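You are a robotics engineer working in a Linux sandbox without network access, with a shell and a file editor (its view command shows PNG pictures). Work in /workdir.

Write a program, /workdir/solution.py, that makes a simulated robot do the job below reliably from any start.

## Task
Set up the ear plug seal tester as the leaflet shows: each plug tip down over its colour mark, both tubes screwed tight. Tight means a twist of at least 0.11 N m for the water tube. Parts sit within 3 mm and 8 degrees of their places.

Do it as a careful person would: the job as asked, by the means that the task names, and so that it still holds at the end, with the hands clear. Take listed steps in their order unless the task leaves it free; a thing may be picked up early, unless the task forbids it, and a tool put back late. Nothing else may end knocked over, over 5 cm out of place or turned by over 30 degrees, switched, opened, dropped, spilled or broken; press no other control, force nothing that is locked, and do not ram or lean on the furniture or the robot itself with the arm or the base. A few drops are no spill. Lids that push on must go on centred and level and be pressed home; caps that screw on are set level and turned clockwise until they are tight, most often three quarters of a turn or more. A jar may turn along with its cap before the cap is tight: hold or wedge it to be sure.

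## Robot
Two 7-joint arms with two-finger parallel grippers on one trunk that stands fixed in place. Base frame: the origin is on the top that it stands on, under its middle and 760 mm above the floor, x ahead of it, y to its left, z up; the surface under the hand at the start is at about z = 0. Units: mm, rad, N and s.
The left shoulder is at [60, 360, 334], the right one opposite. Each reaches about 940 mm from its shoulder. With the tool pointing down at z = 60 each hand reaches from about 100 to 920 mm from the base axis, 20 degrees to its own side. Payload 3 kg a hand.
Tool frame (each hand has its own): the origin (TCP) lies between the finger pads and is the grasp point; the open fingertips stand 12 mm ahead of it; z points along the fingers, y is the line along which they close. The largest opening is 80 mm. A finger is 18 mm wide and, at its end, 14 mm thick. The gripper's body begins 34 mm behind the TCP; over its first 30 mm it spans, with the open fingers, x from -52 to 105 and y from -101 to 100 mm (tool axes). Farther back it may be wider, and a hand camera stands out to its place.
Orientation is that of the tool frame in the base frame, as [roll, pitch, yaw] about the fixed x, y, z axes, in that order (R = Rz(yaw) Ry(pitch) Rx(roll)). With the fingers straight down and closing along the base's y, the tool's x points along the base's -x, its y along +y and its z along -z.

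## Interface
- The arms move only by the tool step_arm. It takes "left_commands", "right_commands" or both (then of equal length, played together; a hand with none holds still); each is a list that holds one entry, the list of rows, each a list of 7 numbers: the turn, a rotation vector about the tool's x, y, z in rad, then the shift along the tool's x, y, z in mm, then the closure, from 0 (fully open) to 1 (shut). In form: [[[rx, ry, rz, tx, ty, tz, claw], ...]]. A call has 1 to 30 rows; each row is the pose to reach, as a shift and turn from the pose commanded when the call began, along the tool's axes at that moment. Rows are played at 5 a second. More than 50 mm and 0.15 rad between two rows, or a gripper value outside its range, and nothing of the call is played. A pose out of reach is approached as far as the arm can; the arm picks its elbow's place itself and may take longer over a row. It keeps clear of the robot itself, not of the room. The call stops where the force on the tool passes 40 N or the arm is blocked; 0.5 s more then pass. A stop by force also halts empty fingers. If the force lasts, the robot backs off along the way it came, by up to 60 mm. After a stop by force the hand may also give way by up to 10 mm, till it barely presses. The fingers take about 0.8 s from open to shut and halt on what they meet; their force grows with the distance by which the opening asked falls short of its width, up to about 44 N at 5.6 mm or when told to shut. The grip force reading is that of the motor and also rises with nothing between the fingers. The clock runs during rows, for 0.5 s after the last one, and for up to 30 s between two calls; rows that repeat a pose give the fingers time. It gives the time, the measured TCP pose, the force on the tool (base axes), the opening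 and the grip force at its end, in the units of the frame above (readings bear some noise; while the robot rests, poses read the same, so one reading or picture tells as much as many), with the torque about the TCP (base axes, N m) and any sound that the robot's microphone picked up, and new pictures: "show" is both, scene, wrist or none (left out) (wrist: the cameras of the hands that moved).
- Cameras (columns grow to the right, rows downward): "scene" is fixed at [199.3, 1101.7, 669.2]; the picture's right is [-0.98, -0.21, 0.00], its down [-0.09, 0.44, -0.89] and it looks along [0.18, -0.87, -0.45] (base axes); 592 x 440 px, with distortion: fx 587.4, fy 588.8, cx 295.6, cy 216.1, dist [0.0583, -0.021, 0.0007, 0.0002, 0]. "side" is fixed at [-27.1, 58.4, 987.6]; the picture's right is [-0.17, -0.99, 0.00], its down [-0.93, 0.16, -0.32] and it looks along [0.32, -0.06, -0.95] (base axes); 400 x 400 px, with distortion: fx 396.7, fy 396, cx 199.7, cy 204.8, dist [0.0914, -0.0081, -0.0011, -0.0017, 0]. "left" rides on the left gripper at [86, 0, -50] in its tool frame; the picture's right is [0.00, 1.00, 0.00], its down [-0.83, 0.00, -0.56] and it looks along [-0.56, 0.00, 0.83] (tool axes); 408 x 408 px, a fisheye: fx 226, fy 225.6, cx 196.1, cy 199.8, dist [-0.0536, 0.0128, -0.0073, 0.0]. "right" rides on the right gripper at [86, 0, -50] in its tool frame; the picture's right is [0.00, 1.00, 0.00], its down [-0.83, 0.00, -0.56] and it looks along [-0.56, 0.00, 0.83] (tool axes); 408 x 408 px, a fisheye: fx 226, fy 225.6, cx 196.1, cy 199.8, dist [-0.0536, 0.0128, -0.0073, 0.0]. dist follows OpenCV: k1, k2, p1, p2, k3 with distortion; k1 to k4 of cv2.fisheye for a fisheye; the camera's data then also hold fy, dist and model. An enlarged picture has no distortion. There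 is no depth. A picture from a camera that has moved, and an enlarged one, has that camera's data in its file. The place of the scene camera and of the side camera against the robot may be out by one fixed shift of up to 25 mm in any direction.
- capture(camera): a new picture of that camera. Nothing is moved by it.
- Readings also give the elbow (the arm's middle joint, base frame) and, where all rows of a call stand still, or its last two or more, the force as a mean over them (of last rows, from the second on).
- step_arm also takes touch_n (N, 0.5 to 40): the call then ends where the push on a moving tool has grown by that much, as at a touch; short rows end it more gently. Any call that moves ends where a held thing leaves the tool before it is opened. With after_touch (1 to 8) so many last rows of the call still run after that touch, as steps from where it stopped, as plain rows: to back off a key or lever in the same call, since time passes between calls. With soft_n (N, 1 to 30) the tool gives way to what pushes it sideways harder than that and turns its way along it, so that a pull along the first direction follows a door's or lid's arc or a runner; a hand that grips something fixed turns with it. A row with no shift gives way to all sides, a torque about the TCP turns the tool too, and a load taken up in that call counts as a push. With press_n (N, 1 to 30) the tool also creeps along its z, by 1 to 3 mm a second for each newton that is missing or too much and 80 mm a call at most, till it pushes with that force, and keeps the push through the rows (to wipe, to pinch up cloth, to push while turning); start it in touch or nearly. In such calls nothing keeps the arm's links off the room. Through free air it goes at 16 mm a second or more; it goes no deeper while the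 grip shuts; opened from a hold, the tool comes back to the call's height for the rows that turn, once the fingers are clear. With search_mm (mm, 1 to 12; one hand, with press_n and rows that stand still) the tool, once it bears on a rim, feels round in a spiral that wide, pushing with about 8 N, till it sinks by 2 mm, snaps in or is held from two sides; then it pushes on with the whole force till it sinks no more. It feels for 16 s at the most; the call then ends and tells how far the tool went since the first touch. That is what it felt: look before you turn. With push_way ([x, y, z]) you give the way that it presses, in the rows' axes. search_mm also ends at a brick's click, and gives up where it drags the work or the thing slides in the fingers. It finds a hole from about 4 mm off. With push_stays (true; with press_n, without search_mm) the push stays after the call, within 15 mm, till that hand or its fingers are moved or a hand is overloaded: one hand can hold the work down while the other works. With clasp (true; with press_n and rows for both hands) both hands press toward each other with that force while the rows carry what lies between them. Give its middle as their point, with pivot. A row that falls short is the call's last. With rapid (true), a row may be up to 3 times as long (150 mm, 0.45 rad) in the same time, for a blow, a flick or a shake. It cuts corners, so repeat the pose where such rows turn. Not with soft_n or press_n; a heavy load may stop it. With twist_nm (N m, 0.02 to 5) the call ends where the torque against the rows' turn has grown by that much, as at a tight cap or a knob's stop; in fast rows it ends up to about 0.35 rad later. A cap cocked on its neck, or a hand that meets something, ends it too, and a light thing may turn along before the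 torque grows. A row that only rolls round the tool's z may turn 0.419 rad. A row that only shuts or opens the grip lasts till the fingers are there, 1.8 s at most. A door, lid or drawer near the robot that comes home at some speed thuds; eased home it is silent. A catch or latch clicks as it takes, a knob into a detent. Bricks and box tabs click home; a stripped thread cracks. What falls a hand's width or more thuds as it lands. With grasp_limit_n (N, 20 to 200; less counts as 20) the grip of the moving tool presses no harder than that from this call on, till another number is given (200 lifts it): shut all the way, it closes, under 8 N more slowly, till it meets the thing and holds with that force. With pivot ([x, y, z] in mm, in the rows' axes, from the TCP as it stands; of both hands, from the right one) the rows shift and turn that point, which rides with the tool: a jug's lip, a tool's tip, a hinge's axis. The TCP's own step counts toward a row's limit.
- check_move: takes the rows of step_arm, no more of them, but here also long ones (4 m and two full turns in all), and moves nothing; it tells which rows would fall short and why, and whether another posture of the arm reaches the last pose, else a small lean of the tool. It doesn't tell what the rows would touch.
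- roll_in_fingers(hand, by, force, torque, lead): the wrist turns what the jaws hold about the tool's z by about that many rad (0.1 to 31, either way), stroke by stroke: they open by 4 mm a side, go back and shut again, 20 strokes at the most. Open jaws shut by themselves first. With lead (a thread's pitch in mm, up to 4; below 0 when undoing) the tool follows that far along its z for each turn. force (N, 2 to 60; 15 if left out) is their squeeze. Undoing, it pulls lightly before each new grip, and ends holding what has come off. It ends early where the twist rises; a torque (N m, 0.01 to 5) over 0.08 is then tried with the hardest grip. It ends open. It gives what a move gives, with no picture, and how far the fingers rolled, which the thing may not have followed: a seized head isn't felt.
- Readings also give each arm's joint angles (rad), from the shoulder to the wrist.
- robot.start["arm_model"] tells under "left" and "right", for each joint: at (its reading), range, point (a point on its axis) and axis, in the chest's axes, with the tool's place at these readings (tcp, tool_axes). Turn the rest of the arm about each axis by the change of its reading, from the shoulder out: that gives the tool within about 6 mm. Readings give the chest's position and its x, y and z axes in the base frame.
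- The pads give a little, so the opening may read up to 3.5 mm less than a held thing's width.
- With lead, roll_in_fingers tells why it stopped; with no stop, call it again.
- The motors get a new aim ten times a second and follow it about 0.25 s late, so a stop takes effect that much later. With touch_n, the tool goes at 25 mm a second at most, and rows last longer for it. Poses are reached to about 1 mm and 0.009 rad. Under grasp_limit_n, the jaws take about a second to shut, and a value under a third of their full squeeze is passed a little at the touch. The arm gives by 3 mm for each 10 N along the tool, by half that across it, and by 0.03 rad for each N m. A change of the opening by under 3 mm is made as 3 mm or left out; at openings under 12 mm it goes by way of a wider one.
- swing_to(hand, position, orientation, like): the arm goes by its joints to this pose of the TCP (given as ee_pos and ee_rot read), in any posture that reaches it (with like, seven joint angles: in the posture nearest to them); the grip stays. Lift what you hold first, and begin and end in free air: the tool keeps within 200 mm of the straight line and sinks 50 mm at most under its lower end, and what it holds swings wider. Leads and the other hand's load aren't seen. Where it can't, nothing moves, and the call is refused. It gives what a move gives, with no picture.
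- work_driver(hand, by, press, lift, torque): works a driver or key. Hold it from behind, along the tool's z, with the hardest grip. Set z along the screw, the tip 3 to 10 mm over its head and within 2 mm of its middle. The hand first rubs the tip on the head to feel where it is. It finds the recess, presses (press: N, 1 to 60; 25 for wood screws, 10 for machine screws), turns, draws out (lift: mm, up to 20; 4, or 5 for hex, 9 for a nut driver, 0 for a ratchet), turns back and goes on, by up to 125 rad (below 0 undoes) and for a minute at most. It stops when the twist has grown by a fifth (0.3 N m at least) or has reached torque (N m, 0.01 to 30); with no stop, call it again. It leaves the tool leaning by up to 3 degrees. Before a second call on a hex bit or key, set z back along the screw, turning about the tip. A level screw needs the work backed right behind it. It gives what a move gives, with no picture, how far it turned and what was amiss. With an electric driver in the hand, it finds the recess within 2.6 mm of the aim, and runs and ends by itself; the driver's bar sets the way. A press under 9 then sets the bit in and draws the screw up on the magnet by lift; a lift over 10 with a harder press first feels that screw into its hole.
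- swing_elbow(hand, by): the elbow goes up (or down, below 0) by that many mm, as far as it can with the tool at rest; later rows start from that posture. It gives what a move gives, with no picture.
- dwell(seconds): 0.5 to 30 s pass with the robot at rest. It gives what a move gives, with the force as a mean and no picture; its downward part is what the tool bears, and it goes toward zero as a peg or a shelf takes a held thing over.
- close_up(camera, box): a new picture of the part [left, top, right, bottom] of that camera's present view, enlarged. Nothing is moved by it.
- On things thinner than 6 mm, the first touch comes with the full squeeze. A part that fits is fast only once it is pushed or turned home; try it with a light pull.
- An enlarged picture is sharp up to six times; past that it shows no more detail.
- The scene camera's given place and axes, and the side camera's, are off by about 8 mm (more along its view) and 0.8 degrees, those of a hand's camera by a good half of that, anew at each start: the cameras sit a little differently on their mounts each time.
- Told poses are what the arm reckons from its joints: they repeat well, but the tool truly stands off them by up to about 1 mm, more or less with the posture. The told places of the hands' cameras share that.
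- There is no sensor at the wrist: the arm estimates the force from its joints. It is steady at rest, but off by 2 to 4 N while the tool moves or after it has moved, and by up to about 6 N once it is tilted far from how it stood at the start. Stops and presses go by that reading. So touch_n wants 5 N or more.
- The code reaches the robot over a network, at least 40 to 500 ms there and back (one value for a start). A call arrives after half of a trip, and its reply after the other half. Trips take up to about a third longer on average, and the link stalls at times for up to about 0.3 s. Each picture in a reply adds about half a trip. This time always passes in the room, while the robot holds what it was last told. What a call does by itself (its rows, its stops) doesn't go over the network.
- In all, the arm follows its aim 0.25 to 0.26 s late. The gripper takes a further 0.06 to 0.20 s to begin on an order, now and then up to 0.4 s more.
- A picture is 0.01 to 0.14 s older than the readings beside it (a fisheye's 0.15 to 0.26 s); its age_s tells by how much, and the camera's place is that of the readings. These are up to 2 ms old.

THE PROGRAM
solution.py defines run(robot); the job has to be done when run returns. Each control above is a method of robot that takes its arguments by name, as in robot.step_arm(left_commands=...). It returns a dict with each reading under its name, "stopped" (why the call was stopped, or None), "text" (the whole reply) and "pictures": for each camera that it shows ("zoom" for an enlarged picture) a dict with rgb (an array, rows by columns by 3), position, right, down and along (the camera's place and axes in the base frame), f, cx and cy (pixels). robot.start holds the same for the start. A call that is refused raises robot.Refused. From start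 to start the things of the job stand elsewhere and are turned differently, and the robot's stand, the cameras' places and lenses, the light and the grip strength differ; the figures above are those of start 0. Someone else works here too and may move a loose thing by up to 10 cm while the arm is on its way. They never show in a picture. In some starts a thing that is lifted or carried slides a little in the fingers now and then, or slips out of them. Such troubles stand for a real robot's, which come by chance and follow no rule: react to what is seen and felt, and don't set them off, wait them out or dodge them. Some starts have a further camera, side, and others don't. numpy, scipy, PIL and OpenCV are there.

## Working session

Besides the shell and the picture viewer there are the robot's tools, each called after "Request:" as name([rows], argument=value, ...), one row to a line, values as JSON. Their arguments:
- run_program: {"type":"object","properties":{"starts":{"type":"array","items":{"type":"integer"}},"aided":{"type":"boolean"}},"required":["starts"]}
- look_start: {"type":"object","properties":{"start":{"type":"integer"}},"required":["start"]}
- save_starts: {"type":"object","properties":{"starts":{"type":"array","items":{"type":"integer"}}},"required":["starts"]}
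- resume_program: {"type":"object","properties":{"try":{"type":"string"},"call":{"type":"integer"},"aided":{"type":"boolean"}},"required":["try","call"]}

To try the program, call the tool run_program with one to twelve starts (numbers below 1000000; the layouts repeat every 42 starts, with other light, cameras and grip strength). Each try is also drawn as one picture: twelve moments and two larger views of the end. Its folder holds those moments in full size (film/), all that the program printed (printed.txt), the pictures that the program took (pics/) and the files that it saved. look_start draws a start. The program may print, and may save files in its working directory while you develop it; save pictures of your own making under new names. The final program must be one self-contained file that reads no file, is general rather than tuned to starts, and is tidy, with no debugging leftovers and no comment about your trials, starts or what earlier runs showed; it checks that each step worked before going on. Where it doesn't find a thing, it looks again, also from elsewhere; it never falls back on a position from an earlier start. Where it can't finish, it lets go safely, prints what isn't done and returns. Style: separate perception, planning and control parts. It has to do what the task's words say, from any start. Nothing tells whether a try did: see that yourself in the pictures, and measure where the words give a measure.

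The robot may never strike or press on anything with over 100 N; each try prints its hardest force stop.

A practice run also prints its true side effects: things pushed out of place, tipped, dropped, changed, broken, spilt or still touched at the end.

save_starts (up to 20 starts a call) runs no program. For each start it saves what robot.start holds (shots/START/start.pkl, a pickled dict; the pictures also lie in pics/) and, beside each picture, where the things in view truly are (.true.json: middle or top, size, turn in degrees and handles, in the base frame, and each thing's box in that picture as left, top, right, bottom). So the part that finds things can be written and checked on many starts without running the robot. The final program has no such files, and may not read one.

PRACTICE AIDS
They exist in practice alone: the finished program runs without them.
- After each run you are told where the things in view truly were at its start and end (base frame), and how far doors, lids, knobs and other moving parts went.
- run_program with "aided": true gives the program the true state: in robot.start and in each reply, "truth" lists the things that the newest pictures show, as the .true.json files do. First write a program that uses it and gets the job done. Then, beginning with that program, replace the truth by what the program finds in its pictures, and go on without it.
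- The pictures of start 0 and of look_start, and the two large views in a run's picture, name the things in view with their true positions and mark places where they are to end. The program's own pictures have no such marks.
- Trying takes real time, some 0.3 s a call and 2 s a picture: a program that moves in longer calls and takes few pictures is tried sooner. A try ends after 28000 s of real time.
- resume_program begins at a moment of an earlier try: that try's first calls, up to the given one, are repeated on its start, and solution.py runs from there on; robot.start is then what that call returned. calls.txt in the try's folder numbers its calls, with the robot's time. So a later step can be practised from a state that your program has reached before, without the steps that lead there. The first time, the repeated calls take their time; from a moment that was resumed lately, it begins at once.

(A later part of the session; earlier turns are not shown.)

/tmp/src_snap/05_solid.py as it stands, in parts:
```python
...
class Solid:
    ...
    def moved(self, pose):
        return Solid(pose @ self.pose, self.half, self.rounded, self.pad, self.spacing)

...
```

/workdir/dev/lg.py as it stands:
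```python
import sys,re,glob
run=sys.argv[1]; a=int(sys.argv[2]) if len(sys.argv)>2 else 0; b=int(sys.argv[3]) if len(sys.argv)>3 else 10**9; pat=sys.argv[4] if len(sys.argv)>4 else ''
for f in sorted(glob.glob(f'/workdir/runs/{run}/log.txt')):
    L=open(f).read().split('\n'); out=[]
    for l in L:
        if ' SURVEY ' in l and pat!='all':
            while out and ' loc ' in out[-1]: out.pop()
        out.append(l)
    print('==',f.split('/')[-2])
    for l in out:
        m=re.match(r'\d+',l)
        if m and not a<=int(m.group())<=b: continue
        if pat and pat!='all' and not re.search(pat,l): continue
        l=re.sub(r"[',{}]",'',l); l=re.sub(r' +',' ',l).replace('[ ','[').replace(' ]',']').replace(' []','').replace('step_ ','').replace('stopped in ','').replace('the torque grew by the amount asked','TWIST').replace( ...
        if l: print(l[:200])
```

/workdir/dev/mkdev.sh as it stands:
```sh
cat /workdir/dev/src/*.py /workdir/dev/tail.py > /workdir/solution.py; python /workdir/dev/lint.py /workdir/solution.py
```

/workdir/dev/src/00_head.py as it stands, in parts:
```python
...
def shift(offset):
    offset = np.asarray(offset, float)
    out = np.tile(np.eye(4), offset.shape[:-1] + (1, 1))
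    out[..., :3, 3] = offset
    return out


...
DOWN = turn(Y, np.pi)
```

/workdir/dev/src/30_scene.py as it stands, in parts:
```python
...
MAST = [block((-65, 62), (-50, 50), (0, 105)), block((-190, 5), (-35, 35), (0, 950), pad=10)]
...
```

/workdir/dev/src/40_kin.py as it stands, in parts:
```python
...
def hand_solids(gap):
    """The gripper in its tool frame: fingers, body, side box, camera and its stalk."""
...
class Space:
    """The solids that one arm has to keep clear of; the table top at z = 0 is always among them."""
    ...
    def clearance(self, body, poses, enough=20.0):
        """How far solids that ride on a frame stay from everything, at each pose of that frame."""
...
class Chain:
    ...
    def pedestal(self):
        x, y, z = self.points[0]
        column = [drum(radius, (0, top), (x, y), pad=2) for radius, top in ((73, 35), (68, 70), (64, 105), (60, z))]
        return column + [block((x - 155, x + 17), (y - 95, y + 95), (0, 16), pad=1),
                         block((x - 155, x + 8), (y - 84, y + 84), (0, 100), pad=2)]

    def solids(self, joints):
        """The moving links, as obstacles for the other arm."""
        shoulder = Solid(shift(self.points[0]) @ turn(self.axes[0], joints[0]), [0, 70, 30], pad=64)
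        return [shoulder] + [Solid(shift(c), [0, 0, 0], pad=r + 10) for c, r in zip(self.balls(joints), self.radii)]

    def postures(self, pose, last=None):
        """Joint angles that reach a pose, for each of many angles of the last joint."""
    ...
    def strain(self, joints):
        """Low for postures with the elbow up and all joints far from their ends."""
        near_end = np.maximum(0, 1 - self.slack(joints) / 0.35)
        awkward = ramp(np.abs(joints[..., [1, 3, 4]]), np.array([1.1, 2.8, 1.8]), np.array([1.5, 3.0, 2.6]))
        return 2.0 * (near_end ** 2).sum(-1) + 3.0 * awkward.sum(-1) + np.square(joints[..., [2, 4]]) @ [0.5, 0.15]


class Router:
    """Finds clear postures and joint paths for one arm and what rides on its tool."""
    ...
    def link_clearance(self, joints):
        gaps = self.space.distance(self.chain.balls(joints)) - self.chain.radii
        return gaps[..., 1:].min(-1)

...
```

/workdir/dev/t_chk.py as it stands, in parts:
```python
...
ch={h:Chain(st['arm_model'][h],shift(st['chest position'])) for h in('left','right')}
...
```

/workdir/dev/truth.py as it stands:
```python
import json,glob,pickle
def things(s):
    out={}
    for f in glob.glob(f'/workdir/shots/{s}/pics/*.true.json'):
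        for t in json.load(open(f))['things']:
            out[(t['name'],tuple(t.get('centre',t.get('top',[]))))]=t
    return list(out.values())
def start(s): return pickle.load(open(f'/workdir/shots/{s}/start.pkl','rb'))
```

```bash
cd /workdir/dev; export OMP_NUM_THREADS=1; python - <<'E'
from t_chk import *
c=ch['left']; o=ch['right']; ps=o.postures(shift([300,-390,580])@DOWN); rest=ps[o.strain(ps).argmin()]
sp=Space(c.pedestal()+o.pedestal()+o.solids(rest)+MAST); rt=Router(c,sp,[])
ped=Space([x.moved(shift(500*Z)) for x in c.pedestal()+o.pedestal()])
def ev(P):
    f=c.postures(P); h=ped.clearance(hand_solids(50),shift([500*Z])@P,200.)[0]
    if not len(f): return h,-99,99
    s=c.strain(f); b=np.argsort(s)[:12]; return h,rt.link_clearance(f[b]).max(),s.min()
bad=[];ok=[]
for r in R:
    k=r[5]
    if k<len(r[7]):
        e=ev(r[7][k])
        if e[0]>27 and e[1]>12 and e[2]<6: bad.append((r[0],round(r[1],1),330-10*k,r[2],r[3],r[4],r[6][-9:],*np.round(e)))
    if 0<k<len(r[7]): ok.append(ev(r[7][k-1]))
for b in bad: print(*b,end=' | ')
ok=np.array(ok); print('\n',np.percentile(ok[:,0],[1,10,30,50]),np.percentile(ok[ok[:,1]>-99,1],[1,10,20,30,50]))
E
```

```text
-1 -3.1 230 -380 110 0 other arm 53.0 55.0 0.0 | -1 -3.1 330 -380 25 0.6 ot's body 103.0 18.0 1.0 | -1 -3.1 220 -340 40 0 other arm 35.0 42.0 0.0 | -1 -3.1 210 -340 110 0 other arm 33.0 31.0 0.0 | -1 -3.1 120 -140 25 0.6 ot's body 30.0 13.0 0.0 | -1 -2.4 240 -380 40 0 other arm 27.0 66.0 0.0 | -1 -2.4 210 -340 110 0 other arm 35.0 31.0 0.0 | -1 -2.4 290 -300 25 0.6 other arm 40.0 23.0 0.0 | -1 -1.6 270 -380 25 -0.6 ot's body 33.0 77.0 0.0 | -1 -1.6 270 -340 110 0 other arm 44.0 82.0 0.0 | -1 -1.6 260 -300 110 0 other arm 41.0 78.0 0.0 | -1 -1.6 210 -260 110 0 ot's body 27.0 31.0 0.0 | -1 -0.8 230 -380 110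 0 other arm 30.0 55.0 0.0 | -1 -0.8 240 -340 40 0 other arm 27.0 62.0 0.0 | -1 -0.8 240 -300 110 0 ot's body 28.0 58.0 0.0 | -1 -0.8 240 -260 110 0 other arm 38.0 60.0 0.0 | -1 -0.8 210 -220 40 0 ot's body 31.0 45.0 0.0 | -1 -0.8 200 -220 110 0 ot's body 32.0 35.0 0.0 | -1 -0.8 170 -180 25 0.6 ot's body 27.0 86.0 0.0 | -1 0.0 330 -380 25 -0.6 ot's body 63.0 18.0 1.0 | -1 0.0 200 -300 25 0.6 ot's body 33.0 79.0 0.0 | -1 0.0 220 -260 40 0 ot's body 31.0 41.0 0.0 | -1 0.0 160 -260 25 0.6 ot's body 29.0 85.0 0.0 | -1 0.8 200 -340 25 0.6 ot's body 27.0 80.0 0.0 | -1 0.8 200 -300 25 0.6 ot's body 33.0 85.0 0.0 | -1 0.8 240 -260 40 0 ot's body 30.0 61.0 0.0 | -1 0.8 240 -260 110 0 other arm 34.0 60.0 0.0 | -1 0.8 170 -260 25 0.6 ot's body 31.0 86.0 0.0 | -1 0.8 210 -220 40 0 ot's body 28.0 45.0 0.0 | -1 0.8 170 -180 40 0 ot's body 28.0 36.0 0.0 | -1 0.8 330 -180 25 -0.6 ot's body 117.0 66.0 1.0 | -1 0.8 300 -140 25 -0.6 ot's body 118.0 47.0 1.0 | -1 0.8 110 -100 40 0 ot's body 84.0 48.0 0.0 | -1 0.8 110 -100 110 0 ot's body 108.0 61.0 1.0 | -1 0.8 270 -100 25 -0.6 ot's body 120.0 42.0 1.0 | -1 1.6 210 -260 110 0 ot's body 27.0 31.0 0.0 | -1 1.6 140 -180 40 0 ot's body 28.0 18.0 0.0 | -1 2.4 230 -380 110 0 other arm 48.0 54.0 0.0 | -1 2.4 250 -300 110 0 other arm 38.0 68.0 0.0 | -1 2.4 230 -260 110 0 ot's body 29.0 50.0 0.0 | -1 2.4 200 -220 110 0 ot's body 32.0 35.0 0.0 | -1 2.4 140 -180 110 0 ot's body 31.0 17.0 0.0 | 1 -3.1 180 140 110 0 shoulder) 89.0 102.0 5.0 | 1 -3.1 240 180 110 0 shoulder) 112.0 117.0 5.0 | 1 -3.1 200 220 40 0 shoulder) 52.0 84.0 5.0 | 1 -3.1 270 220 110 0 shoulder) 128.0 120.0 5.0 | 1 -3.1 330 260 40 0 shoulder) 160.0 119.0 2.0 | 1 -3.1 290 260 110 0 shoulder) 131.0 120.0 5.0 | 1 -3.1 330 300 40 0 shoulder) 149.0 112.0 2.0 | 1 -3.1 310 300 110 0 shoulder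) 137.0 120.0 5.0 | 1 -3.1 330 340 40 0 shoulder) 145.0 113.0 2.0 | 1 -3.1 330 340 110 0 shoulder) 153.0 121.0 5.0 | 1 -3.1 180 340 25 -0.6 shoulder) 27.0 72.0 6.0 | 1 -3.1 330 380 40 0 shoulder) 145.0 113.0 2.0 | 1 -3.1 330 380 110 0 ot's body 153.0 121.0 5.0 | 1 -3.1 190 380 25 -0.6 shoulder) 36.0 83.0 5.0 | 1 -3.1 330 420 40 0 shoulder) 149.0 112.0 2.0 | 1 -3.1 330 420 110 0 ot's body 157.0 121.0 5.0 | 1 -3.1 190 420 25 -0.6 ot's body 43.0 86.0 4.0 | 1 -2.4 190 140 110 0 shoulder) 87.0 108.0 5.0 | 1 -2.4 240 180 110 0 shoulder) 89.0 123.0 5.0 | 1 -2.4 170 180 25 -0.6 ot's body 27.0 86.0 2.0 | 1 -2.4 210 220 40 0 ot's body 32.0 91.0 4.0 | 1 -2.4 270 220 110 0 shoulder) 84.0 122.0 5.0 | 1 -2.4 330 260 40 0 shoulder) 115.0 120.0 2.0 | 1 -2.4 290 260 110 0 shoulder) 85.0 122.0 5.0 | 1 -2.4 330 300 40 0 shoulder) 110.0 116.0 2.0 | 1 -2.4 310 300 110 0 shoulder) 98.0 122.0 5.0 | 1 -2.4 330 300 25 0.6 ot's body 75.0 86.0 2.0 | 1 -2.4 330 340 40 0 shoulder) 114.0 113.0 2.0 | 1 -2.4 310 340 110 0 shoulder) 102.0 121.0 5.0 | 1 -2.4 330 340 25 0.6 shoulder) 63.0 86.0 3.0 | 1 -2.4 260 380 40 0 shoulder) 64.0 87.0 4.0 | 1 -2.4 310 380 110 0 shoulder) 115.0 121.0 5.0 | 1 -2.4 330 380 25 0.6 shoulder) 63.0 75.0 5.0 | 1 -2.4 270 420 40 0 shoulder) 92.0 104.0 3.0 | 1 -2.4 310 420 110 0 shoulder) 136.0 121.0 5.0 | 1 -2.4 330 420 25 0.6 shoulder) 74.0 62.0 6.0 | 1 -1.6 190 140 110 0 shoulder) 95.0 93.0 5.0 | 1 -1.6 140 180 40 0 ot's body 28.0 83.0 5.0 | 1 -1.6 240 180 110 0 shoulder) 107.0 117.0 5.0 | 1 -1.6 270 220 110 0 shoulder) 96.0 121.0 5.0 | 1 -1.6 120 220 25 0.6 ot's body 30.0 62.0 4.0 | 1 -1.6 330 260 40 0 shoulder) 113.0 120.0 2.0 | 1 -1.6 290 260 110 0 shoulder) 86.0 121.0 5.0 | 1 -1.6 330 300 40 0 shoulder) 100.0 112.0 2.0 | 1 -1.6 310 300 110 0 shoulder) 89.0 121.0 5.0 | 1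 -1.6 330 340 40 0 shoulder) 96.0 113.0 2.0 | 1 -1.6 310 340 110 0 shoulder) 84.0 123.0 5.0 | 1 -1.6 260 340 25 0.6 ot's body 28.0 86.0 4.0 | 1 -1.6 310 380 110 0 shoulder) 84.0 122.0 5.0 | 1 -1.6 310 420 110 0 shoulder) 89.0 123.0 5.0 | 1 -0.8 190 140 110 0 shoulder) 83.0 109.0 5.0 | 1 -0.8 330 140 25 -0.6 s posture 140.0 83.0 5.0 | 1 -0.8 240 180 110 0 shoulder) 81.0 123.0 5.0 | 1 -0.8 210 220 40 0 ot's body 28.0 91.0 4.0 | 1 -0.8 270 220 110 0 shoulder) 78.0 123.0 5.0 | 1 -0.8 330 260 40 0 shoulder) 117.0 118.0 2.0 | 1 -0.8 290 260 110 0 shoulder) 82.0 120.0 5.0 | 1 -0.8 170 260 25 0.6 ot's body 32.0 86.0 4.0 | 1 -0.8 330 300 40 0 shoulder) 114.0 112.0 2.0 | 1 -0.8 310 300 110 0 shoulder) 98.0 121.0 5.0 | 1 -0.8 330 300 25 -0.6 ot's body 74.0 62.0 6.0 | 1 -0.8 330 340 40 0 shoulder) 119.0 113.0 2.0 | 1 -0.8 310 340 110 0 shoulder) 104.0 121.0 5.0 | 1 -0.8 200 340 25 0.6 ot's body 27.0 86.0 5.0 | 1 -0.8 330 340 25 -0.6 shoulder) 63.0 74.0 4.0 | 1 -0.8 310 380 110 0 shoulder) 102.0 121.0 5.0 | 1 -0.8 330 380 25 -0.6 ot's body 63.0 86.0 3.0 | 1 -0.8 310 420 110 0 shoulder) 98.0 121.0 5.0 | 1 -0.8 330 420 25 -0.6 ot's body 75.0 86.0 2.0 | 1 0.0 190 140 110 0 shoulder) 96.0 99.0 5.0 | 1 0.0 330 140 25 -0.6 shoulder) 140.0 86.0 2.0 | 1 0.0 240 180 110 0 shoulder) 112.0 120.0 5.0 | 1 0.0 330 180 25 -0.6 ot's body 120.0 86.0 3.0 | 1 0.0 270 220 110 0 shoulder) 96.0 122.0 5.0 | 1 0.0 330 260 40 0 shoulder) 114.0 120.0 2.0 | 1 0.0 290 260 110 0 shoulder) 83.0 122.0 5.0 | 1 0.0 160 260 25 0.6 ot's body 29.0 86.0 5.0 | 1 0.0 330 300 40 0 shoulder) 99.0 114.0 2.0 | 1 0.0 310 300 110 0 shoulder) 84.0 123.0 5.0 | 1 0.0 200 300 25 0.6 ot's body 33.0 86.0 4.0 | 1 0.0 330 340 40 0 shoulder) 93.0 113.0 2.0 | 1 0.0 310 340 110 0 shoulder) 77.0 122.0 5.0 | 1 0.0 310 380 110 0 shoulder) 77.0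 123.0 5.0 | 1 0.0 310 420 110 0 shoulder) 84.0 122.0 5.0 | 1 0.8 190 140 110 0 shoulder) 87.0 101.0 5.0 | 1 0.8 240 180 110 0 shoulder) 89.0 117.0 5.0 | 1 0.8 270 220 110 0 shoulder) 84.0 120.0 5.0 | 1 0.8 290 260 110 0 shoulder) 85.0 120.0 5.0 | 1 0.8 310 300 110 0 shoulder) 98.0 121.0 5.0 | 1 0.8 330 300 25 -0.6 ot's body 75.0 86.0 2.0 | 1 0.8 310 340 110 0 shoulder) 102.0 121.0 5.0 | 1 0.8 330 340 25 -0.6 shoulder) 63.0 86.0 3.0 | 1 0.8 310 380 110 0 shoulder) 104.0 121.0 5.0 | 1 0.8 200 380 25 0.6 ot's body 27.0 74.0 5.0 | 1 0.8 330 380 25 -0.6 shoulder) 63.0 75.0 4.0 | 1 0.8 300 420 110 0 shoulder) 88.0 122.0 5.0 | 1 0.8 330 420 25 -0.6 ot's body 74.0 62.0 6.0 | 1 1.6 190 140 110 0 shoulder) 120.0 97.0 5.0 | 1 1.6 270 140 25 -0.6 ot's body 160.0 86.0 0.0 | 1 1.6 240 180 110 0 shoulder) 107.0 121.0 5.0 | 1 1.6 190 180 25 -0.6 ot's body 95.0 86.0 1.0 | 1 1.6 270 220 110 0 shoulder) 96.0 120.0 5.0 | 1 1.6 100 220 25 -0.6 shoulder) 30.0 43.0 4.0 | 1 1.6 290 260 110 0 shoulder) 86.0 120.0 5.0 | 1 1.6 310 300 110 0 shoulder) 89.0 121.0 5.0 | 1 1.6 310 340 110 0 shoulder) 84.0 120.0 5.0 | 1 1.6 310 380 110 0 shoulder) 84.0 119.0 5.0 | 1 1.6 310 420 110 0 shoulder) 89.0 121.0 5.0 | 1 2.4 220 140 110 0 shoulder) 153.0 101.0 5.0 | 1 2.4 330 140 25 0.6 ot's body 178.0 85.0 5.0 | 1 2.4 270 180 110 0 ot's body 159.0 121.0 5.0 | 1 2.4 250 220 40 0 ot's body 109.0 118.0 2.0 | 1 2.4 300 220 110 0 ot's body 158.0 121.0 5.0 | 1 2.4 330 260 40 0 shoulder) 160.0 120.0 2.0 | 1 2.4 310 260 110 0 ot's body 149.0 121.0 5.0 | 1 2.4 140 260 25 -0.6 shoulder) 33.0 82.0 5.0 | 1 2.4 330 300 40 0 ot's body 144.0 112.0 2.0 | 1 2.4 330 300 110 0 ot's body 152.0 120.0 5.0 | 1 2.4 330 300 25 0.6 ot's body 74.0 62.0 6.0 | 1 2.4 190 300 25 -0.6 ot's body 45.0 86.0 4.0 | 1 2.4 330 340 40 0 ot's body 126.0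 113.0 2.0 | 1 2.4 330 340 110 0 ot's body 134.0 121.0 5.0 | 1 2.4 330 340 25 0.6 ot's body 63.0 74.0 4.0 | 1 2.4 200 340 25 -0.6 ot's body 34.0 86.0 5.0 | 1 2.4 330 380 40 0 ot's body 114.0 113.0 2.0 | 1 2.4 330 380 110 0 ot's body 122.0 121.0 5.0 | 1 2.4 330 380 25 0.6 ot's body 63.0 86.0 3.0 | 1 2.4 330 420 40 0 ot's body 110.0 112.0 2.0 | 1 2.4 330 420 110 0 ot's body 118.0 120.0 5.0 | 1 2.4 330 420 25 0.6 ot's body 75.0 86.0 2.0 | 
 [ 6.79 21.76 30.11 33.38] [-63.96  -5.    15.22  43.6   77.31]
```

```bash
cd /workdir/dev; export OMP_NUM_THREADS=1; python lg.py 016_start96 0 225 all | grep -E "cup|SURVEY" | cut -c1-78 | sed 's/loc cup//' | paste - - | head -24; python lg.py 016_start84 0 70 all | grep -E "cup|SURVEY" | cut -c1-78 | sed 's/loc cup//'| paste - -;  python lg.py 016_start87 0 100 all | grep -E "loc cup|SURVEY" | cut -c1-78 | sed 's/loc cup//'| paste - -
```

```text
46 45  [405.8 -147.2 27.8] t21 r0.44 | err [115.8 -279.2 -1.2] t0 #23	47 45  [298.4 -50.3 47.2] t33 r0.35 | err [8.4 -182.3 18.2] t0 #24
48 45  [299. 11.7 46.3] t36 r0.34 | err [9. -120.3 17.3] t0 #25	62 67  [278.4 203.1 28.9] t0 r0.46 | err [-0.6 0.1 -0.1] t0 #36
100 108 SURVEY 9/9 cpu 19	100 108 PLAN right cup final lean -0 [0. 0. 34.] open 54 cost 0.3/0.7 cpu 2
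104 120  [278.2 202.9 28.5] t0 r0.54 | err [-0.8 -0.1 -0.5] t0 #66	106 124  [269.9 199.6 33.] t38 r0.14 | err [-20.1 67.6 4.] t0 #67
106 124 SETBACK the cup is no longer where it was	111 133 seat cup [296.2 33.9 39.] t0 r0.28 | err [6.2 -98.1 10.] t0 #69
130 139  [405.2 -147.3 29.6] t22 r0.42 | err [115.2 -279.3 0.6] t0 #86	131 139  [298. -50.5 47.6] t32 r0.37 | err [8. -182.5 18.6] t0 #87
132 139  [440.5 -404.6 26.2] t35 r0.27 | err [150.5 -536.6 -2.8] t0 #88	133 139  [298.5 12. 45.3] t36 r0.28 | err [8.5 -120. 16.3] t0 #89
147 161  [289.4 132.3 28.9] t0 r0.44 | err [-0.6 0.3 -0.1] t0 #100	185 201 SURVEY 9/9 cpu 18
185 201 PLAN right cup final lean -0 [0. 0. 34.] open 54 cost 0.3/0.9 cpu 1	189 211  [290.6 132.5 28.6] t0 r0.53 | err [0.6 0.5 -0.4] t0 #130
191 215  [290.6 132.6 28.4] t0 r0.50 | err [0.6 0.6 -0.6] t0 #131	191 215 PLAN right cup final lean -0 [0. 0. 34.] open 54 cost -1.0/-0.4 cpu 0
202 232 held cup [296.8 34.4 118.1] t1 r0.46 | err [-0.2 -0.6 0.1] t1 #133	206 238 held cup [296.6 33.3 52.] t0 r0.51 | err [0.6 -0.7 0.] t0 #135
214 250 seat cup [297.5 33.2 37.3] t0 r0.56 | err [0.5 -0.8 -0.7] t0 #137	214 250 PLAN left cup [287.6 164.9 9.] lean 60 [7.5 0. 39.] open 54 cost 2.1/7
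220 266  [391.5 -151.5 29.2] t0 r0.39 | err [94.5 -185.5 -8.8] t0 #138	222 270  [393.2 -154.6 27.2] t180 r0.25 | err [96.2 -188.6 -10.8] t0 #1
222 270 PLAN left cup [306.9 170.1 26.6] lean -128 [-7.5 0. 3.] open 54 cost 6	
46 43  [299.2 -51.8 48.2] t34 r0.38 | err [109.2 -212.8 23.2] t21 #23	47 43  [263.7 -239.9 27.1] t78 r0.32 | err [73.7 -400.9 2.1] t21 #24
48 43  [297.4 19.8 44.4] t26 r0.26 | err [107.4 -141.2 19.4] t21 #25	49 43  [263.5 -181.4 26.4] t78 r0.32 | err [73.5 -342.4 1.4] t21 #26
63 64  [188.7 160.4 19.6] t22 r0.54 | err [-1.3 -0.6 -5.4] t21 #37	63 64 SURVEY 9/9 cpu 15
63 64 PLAN left cup final lean -0 [0. 0. 39.] open 54 cost 0.4/1.1 cpu 2	67 78  [306.9 -39. 47.7] t21 r0.31 | err [116.9 -200. 22.7] t21 #38
69 82  [306.8 -33.1 45.1] t160 r0.26 | err [116.8 -194.1 20.1] t21 #39	69 82 PLAN left cup [304.3 174.8 26.6] lean 140 [7.5 0. 10.] open 54 cost 2.0/
46 44  [298.7 -49.2 45.5] t33 r0.38 | err [70.7 -188.2 16.5] t0 #23	47 44  [298.7 11.7 46.8] t36 r0.26 | err [70.7 -127.3 17.8] t0 #24
61 63  [228.6 139. 28.9] t0 r0.50 | err [0.6 0. -0.1] t0 #35	61 63 SURVEY 9/9 cpu 14
66 82  [228.1 139.7 28.8] t0 r0.56 | err [0.1 0.7 -0.2] t0 #36	68 86  [228.2 139.7 28.8] t0 r0.45 | err [0.2 0.7 -0.2] t0 #37
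97 136  [295.9 -35. 47.2] t1 r0.42 | err [-1.1 -69. 9.2] t0 #44	99 140  [295.2 -33.1 45.9] t2 r0.35 | err [-1.8 -67.1 7.9] t0 #45
```

```bash
cd /workdir/dev && sh mkdev.sh && wc -l src/*.py tail.py && cat src/00_head.py src/05_solid.py src/10_shapes.py src/15_seats.py
```

```text
   99 src/00_head.py
   68 src/05_solid.py
  133 src/10_shapes.py
   22 src/15_seats.py
  289 src/20_edges.py
  133 src/30_scene.py
  230 src/40_kin.py
  206 src/50_plan.py
  131 src/60_arm.py
  431 src/70_job.py
   77 tail.py
 1819 total
"""Sets up the ear plug seal tester: cups, deck, ear canals, plugs and water tubes, in that order.

Units are mm, rad, N and s. A pose is a 4 x 4 matrix in the base frame unless it is named otherwise.
"""
import collections
import functools
import heapq
import itertools
from dataclasses import dataclass

import cv2
import numpy as np
from numpy.lib.stride_tricks import sliding_window_view
from scipy.optimize import least_squares
from scipy.spatial.transform import Rotation

# ======================================================================================
# Geometry
# ======================================================================================

X, Y, Z = np.eye(3)


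def norm(v):
    return np.linalg.norm(v, axis=-1)


def unit(v):
    return v / np.maximum(norm(v), 1e-12)[..., None]


def turn(axis, angle, centre=(0.0, 0.0, 0.0)):
    """The pose (or poses, for many angles) that turns about an axis through a centre."""
    angle = np.asarray(angle, float)[..., None, None]
    cross = np.cross(np.eye(3), axis)
    out = np.tile(np.eye(4), angle.shape[:-2] + (1, 1))
    out[..., :3, :3] += np.sin(angle) * cross + (1 - np.cos(angle)) * (cross @ cross)
    out[..., :3, 3] = centre - out[..., :3, :3] @ centre
    return out


def shift(offset):
    offset = np.asarray(offset, float)
    out = np.tile(np.eye(4), offset.shape[:-1] + (1, 1))
    out[..., :3, 3] = offset
    return out


def from_step(step):
    """The pose given by a rotation vector and a shift, six numbers in all."""
    out = shift(step[3:6])
    out[:3, :3] = cv2.Rodrigues(np.array(step[:3], float))[0]
    return out


def to_step(pose):
    return np.r_[Rotation.from_matrix(pose[:3, :3]).as_rotvec(), pose[:3, 3]]


def inverse(pose):
    return np.linalg.inv(pose)


def apply(pose, points):
    """Points (n, 3) carried by a pose, or by each of many poses."""
    return points @ np.swapaxes(pose[..., :3, :3], -1, -2) + pose[..., None, :3, 3]


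def spot(pose, point=(0.0, 0.0, 0.0)):
    """Where one point of a posed frame lies."""
    return pose[..., :3, :3] @ np.asarray(point, float) + pose[..., :3, 3]


def angle_between(a, b):
    return np.arccos(np.clip(np.sum(unit(a) * unit(b), -1), -1, 1))


def swing(a, b, centre=(0.0, 0.0, 0.0)):
    """The least turn that takes direction a to direction b."""
    axis = np.cross(a, b)
    if norm(axis) < 1e-9:
        axis = np.cross(a, X if abs(a[0]) < 0.9 else Y)
    return turn(unit(axis), angle_between(a, b), centre)


def along(origin, axis):
    """A pose at an origin whose z is the given axis."""
    return shift(origin) @ swing(Z, unit(np.asarray(axis, float)))


def heading(angle):
    return np.stack([np.cos(angle), np.sin(angle), np.zeros_like(angle, float)], -1)


def around(count):
    return np.linspace(-np.pi, np.pi, count, endpoint=False)


DOWN = turn(Y, np.pi)


def surface_distance(local, half, rounded):
    """The signed distance of points from a box or cylinder, given in its own frame."""
    (x, y, z), (a, b, c) = np.moveaxis(np.abs(local), -1, 0), np.moveaxis(half, -1, 0)
    x, y, z = np.sqrt(x * x + rounded * y * y) - a, y - b - 1e6 * rounded, z - c
    outside = np.sqrt(np.maximum(x, 0) ** 2 + np.maximum(y, 0) ** 2 + np.maximum(z, 0) ** 2)
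    return outside + np.minimum(np.maximum(np.maximum(x, y), z), 0)


@functools.cache
def surface_points(half, rounded, spacing):
    """Points along a box's edges, or over a cylinder's wall."""
    marks = [np.linspace(-h, h, int(np.ceil(2 * h / spacing)) + 1) for h in half]
    if rounded:
        ring = half[0] * heading(around(max(8, 3 * len(marks[0]))))
        return np.concatenate([ring + z * Z for z in marks[2]])
    grid = np.stack(np.meshgrid(*marks), -1).reshape(-1, 3)
    return grid[np.isclose(np.abs(grid), half).sum(1) >= 2]


class Solid:
    """A box, or with `rounded` an upright cylinder, grown by `pad` on all sides."""

    def __init__(self, pose, half, rounded=False, pad=0.0, spacing=11.0):
        self.pose, self.half = pose, np.asarray(half, float)
        self.rounded, self.pad, self.spacing = rounded, pad, spacing

    def moved(self, pose):
        return Solid(pose @ self.pose, self.half, self.rounded, self.pad, self.spacing)

    def padded(self, pad):
        return Solid(self.pose, self.half, self.rounded, self.pad + pad, self.spacing)

    def local(self, points):
        return (points - self.pose[:3, 3]) @ self.pose[:3, :3]

    def distance(self, points):
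        return surface_distance(self.local(points), self.half, self.rounded) - self.pad

    def cuts(self, eye, points):
        """Whether the solid stands in the line of sight from the eye to each point."""
        start = self.local(points)
        way = self.local(eye) - start + 1e-9
        enter, leave = 0.0, 1.0
        for i in range(2 * self.rounded, 3):
            middle, spread = -start[..., i] / way[..., i], self.half[i] / np.abs(way[..., i])
            enter, leave = np.maximum(enter, middle - spread), np.minimum(leave, middle + spread)
        if self.rounded:
            (x, y, _), (dx, dy, _) = np.moveaxis(start, -1, 0), np.moveaxis(way, -1, 0)
            run = dx * dx + dy * dy
            middle = -(x * dx + y * dy) / run
            spread = np.sqrt(np.maximum(middle ** 2 - (x * x + y * y - self.half[0] ** 2) / run, 0))
            enter, leave = np.maximum(enter, middle - spread), np.minimum(leave, middle + spread)
        return enter < leave

    def points(self):
        return apply(self.pose, surface_points(tuple(self.half), self.rounded, self.spacing))


def block(x, y, z, **options):
    """The box that spans the given ranges."""
    span = np.sort(np.array([x, y, z], float))
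    return Solid(shift(span.mean(1)), np.ptp(span, axis=1) / 2, **options)


def drum(radius, z, centre=(0.0, 0.0), **options):
    return Solid(shift([*centre, np.mean(z)]), [radius, radius, np.ptp(z) / 2], True, **options)


# ======================================================================================
# The parts of the tester
# ======================================================================================

def circle(radius, z, centre=(0.0, 0.0), count=32, printed=False):
    """Edge samples of a level circle: point, tangent and, for a printed line, the way it faces."""
    out = heading(around(count))
    return np.stack([np.array([*centre, z]) + radius * out, np.cross(Z, out), printed * out], 1)


def oblong(half, corner, z, spacing, centre=(0.0, 0.0)):
    """Edge samples of the straight sides of a level rectangle with rounded corners."""
    samples = []
    for out, run, (offset, length) in ((X, Y, half), (-X, Y, half), (Y, X, half[::-1]), (-Y, X, half[::-1])):
        for way in np.linspace(corner - length, length - corner, 1 + int(2 * (length - corner) / spacing)):
            samples.append([np.array([*centre, z]) + offset * out + way * run, run, 0 * out])
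    return np.array(samples)


def wall(low, high, count, centre=(0.0, 0.0)):
    """Samples of the two outlines of a cone between two (z, radius) pairs: centre, radius, slope, side."""
    slope = (high[1] - low[1]) / (high[0] - low[0])
    levels = np.linspace(low, high, 2 * count + 1)[1::2]
    return np.array([[*centre, z, radius, slope, side] for z, radius in levels for side in (-1, 1)])


def dots(radius, z, centre=(0.0, 0.0), count=8):
    return circle(radius, z, centre, count)[:, 0]


class Shape:
    """A kind of part as the cameras see it. Its frame's origin is under its middle and z points up."""

    def __init__(self, name, rims, walls, opaque, colours, solids, grain, lying_tilt=90.0):
        self.name, self.rims, self.walls = name, np.concatenate(rims), np.concatenate(walls)
        self.opaque, self.solids, self.grain, self.lying_tilt = opaque, solids, grain, lying_tilt
        self.colours = {colour: np.concatenate(points) for colour, points in colours.items()}
        self.surface = np.concatenate([solid.points() for solid in solids])
        self.height = self.surface[:, 2].max()
        self.middle = self.height / 2 * Z
        self.radius = norm(self.surface[:, :2]).max()
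        self.is_line = np.r_[self.rims[:, 2].any(1), np.zeros(len(self.walls), bool)]
        self.is_round = all(solid.rounded for solid in solids)

    def edges(self, eye):
        """Points and tangents of the edges, and how plainly each shows from the eye (or from many eyes)."""
        eye = eye[..., None, :]
        centre, (radius, slope, side) = self.walls[:, :3], self.walls[:, 3:].T
        x, y, z = np.moveaxis(eye - centre, -1, 0)
        cosine = (radius + slope * z) / (np.hypot(x, y) + 1e-9)
        out = heading(np.arctan2(y, x) + side * np.arccos(np.clip(cosine, -1, 1)))
        rim, run, facing = (self.rims[:, i] + 0 * eye for i in range(3))
        points = np.concatenate([rim, centre + radius[:, None] * out], -2)
        tangents = np.concatenate([run, Z + slope[:, None] * out], -2)
        seen = np.concatenate([np.sum(facing * (eye - rim), -1) >= 0, np.abs(cosine) < 1], -1)
        for solid in self.opaque:
            seen &= ~solid.cuts(eye, points)
        return points, tangents, seen * np.sin(angle_between(tangents, eye - points))


SEATS = [(0.0, 34.0), (0.0, -34.0)]
POSTS = [(0.0, 74.0), (0.0, -74.0)]
MARKS = [(-34.0, 34.0), (-34.0, -34.0)]
PLATE_TOP, RECESS_FLOOR, SHOULDER, PIN_TOP = 13.0, 9.0, 58.0, 76.0

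STAND = Shape(
    "stand",
    rims=[oblong((45.2, 95.1), 9, 11.5, 12, (-3, 0))]
    + [circle(5.9, PLATE_TOP, c, 16) for c in MARKS] + [oblong((8.1, 17.1), 3, PLATE_TOP, 4, c) for c in MARKS]
    + [circle(19.6, 11.4, c, 16) for c in SEATS] + [circle(6.5, SHOULDER - 1, c, 12) for c in POSTS],
    walls=[wall((20, 6.5), (56, 6.5), 4, c) for c in POSTS] + [wall((60, 3), (73, 3), 4, c) for c in POSTS],
    opaque=[drum(r, (0, z), c) for c in POSTS for r, z in ((6.3, SHOULDER - 1.2), (2.8, PIN_TOP - 1))],
    colours={"white": [dots(2, PLATE_TOP, (x, y + d), 4) for x, y in MARKS for d in (-11.5, 11.5)]},
    solids=[block((-48, 42), (-95, 95), (0, PLATE_TOP))]
    + [drum(r, (0, z), c) for c in POSTS for r, z in ((6.5, SHOULDER), (3, PIN_TOP))],
    grain=2.5)

DECK = Shape(
    "deck",
    rims=[oblong((24.05, 86.05), 8, z, 9) for z in (0.8, 9.7)] + [circle(3.2, 10, c, 12) for c in POSTS]
    + [circle(r, z, c, 20) for c in SEATS for r, z in ((10.15, 20), (14.05, 20), (14.1, 11.2))],
    walls=[wall((11, 14.15), (19, 14.15), 2, c) for c in SEATS],
    opaque=[block((-23.95, 23.95), (-85.95, 85.95), (0.9, 9.6))] + [drum(13.9, (9, 19.9), c) for c in SEATS],
    colours={"blue": [dots(12.2, 19, c) for c in SEATS],
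             "white": [dots(12, 10, (0, y), 4) for y in (-68, 0, 68)]},
    solids=[block((-24, 24), (-86, 86), (0, 10))] + [drum(14.3, (10, 20), c) for c in SEATS],
    grain=2.5)

CUP = Shape(
    "drip cup",
    rims=[circle(18, 0.1), circle(18, 40), circle(16.6, 40, count=16), circle(16.6, 3, count=16)]
    + [circle(18.1, z, count=24, printed=True) for z in (10.6, 18.6, 26.6)],
    walls=[wall((0, 18), (40, 18), 12)],
    opaque=[], colours={}, solids=[drum(18, (0, 40))], grain=1.3)

TUBE = Shape(
    "water tube",
    rims=[circle(19.35, 0.1), circle(19.3, 15.9), circle(16.95, 74), circle(14.5, 74, count=16)]
    + [circle(17.15, z, count=20, printed=True) for z in (43.8, 53.8, 63.8)],
    walls=[wall((0, 19.4), (16, 19.4), 5), wall((17, 16.9), (74, 16.9), 14)],
    opaque=[drum(19.2, (0.2, 15.8))],
    colours={"blue": [dots(17.5, z) for z in (4, 12)]},
    solids=[drum(19.4, (0, 16)), drum(17, (16, 74))], grain=1.8, lying_tilt=92.3)

CANAL = Shape(
    "ear canal",
    rims=[circle(9.95, 0.75, count=24), circle(13, 20.1), circle(12.95, 29.4), circle(7.8, 30, count=20)],
    walls=[wall((1, 10), (20, 10), 8), wall((20, 13), (29.3, 13), 4)],
    opaque=[drum(9.9, (0.8, 21)), drum(12.9, (20.15, 29.35)), drum(12.2, (21, 29.9))],
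    colours={"peach": [dots(7, 4), dots(8, 14), dots(10.5, 23), dots(10.5, 29)]},
    solids=[drum(10, (0, 20), spacing=7), drum(13, (20, 30), spacing=7)], grain=1.2, lying_tilt=82.0)


def plug_shape(colour, flanges):
    """An ear plug, tip down: its flanges, each from one (z, radius) pair to another, and its stem."""
    cores = [drum(radius - 0.15, (z, high[0] - 0.1))
             for low, high in flanges for z, radius in np.linspace(low, high, 5)[1::2]]
    return Shape(
        f"{colour} plug",
        rims=[circle(2.3, 0.1, count=12), circle(3.15, 29.3, count=16), circle(2.4, 30, count=12)]
        + [circle(radius, z, count=int(4 * radius)) for _, (z, radius) in flanges],
        walls=[wall(low, high, 3) for low, high in flanges]
        + [wall((16, 2.7), (20, 2.7), 3), wall((20.5, 3.1), (29.3, 3.1), 5)],
        opaque=[drum(2.2, (0.2, 29.9)), drum(2.9, (20.5, 29.2))] + cores,
        colours={colour: [dots(r, z, count=4) for r, z in ((1.5, 2), (3, 8), (4.5, 12.5), (1, 19), (1.5, 28))]},
        solids=[drum(r, z, spacing=5) for r, z in ((3.2, (0, 5)), (4.6, (5, 11)), (6.2, (11, 14)), (3.2, (14, 30)))],
        grain=0.7, lying_tilt=79.0)


PLUGS = {"yellow": plug_shape("yellow", [((0.5, 2.7), (4.5, 4.2)), ((5.2, 3.6), (9.1, 5.25)), ((9.8, 4.5), (13.7, 6.2))]),
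         "black": plug_shape("black", [((0.5, 2.8), (7, 4.75)), ((7.5, 4.0), (13.8, 6.2))])}


@dataclass(eq=False)
class Seat:
    """A part's place in the stand's frame, how far it goes in, how hard it is pressed, and its thread's length."""
    shape: Shape
    pose: np.ndarray
    depth: float
    force: float
    thread: float = 0.0


def leaflet_steps(mark_colours):
    """The seats in the leaflet's order, given the colour of the mark by each of the two stations."""
    return ([Seat(CUP, shift([*c, RECESS_FLOOR]), PLATE_TOP - RECESS_FLOOR, 6) for c in SEATS]
            + [Seat(DECK, shift(SHOULDER * Z), PIN_TOP - SHOULDER, 12)]
            + [Seat(CANAL, shift([*c, SHOULDER]), 20, 8) for c in SEATS]
            + [Seat(PLUGS[colour], shift([*c, SHOULDER + 13]), 17, 8) for c, colour in zip(SEATS, mark_colours)]
            + [Seat(TUBE, shift([*c, SHOULDER + 10]), 33, 5, thread=6) for c in SEATS])


THREAD_PITCH = 2.0
```

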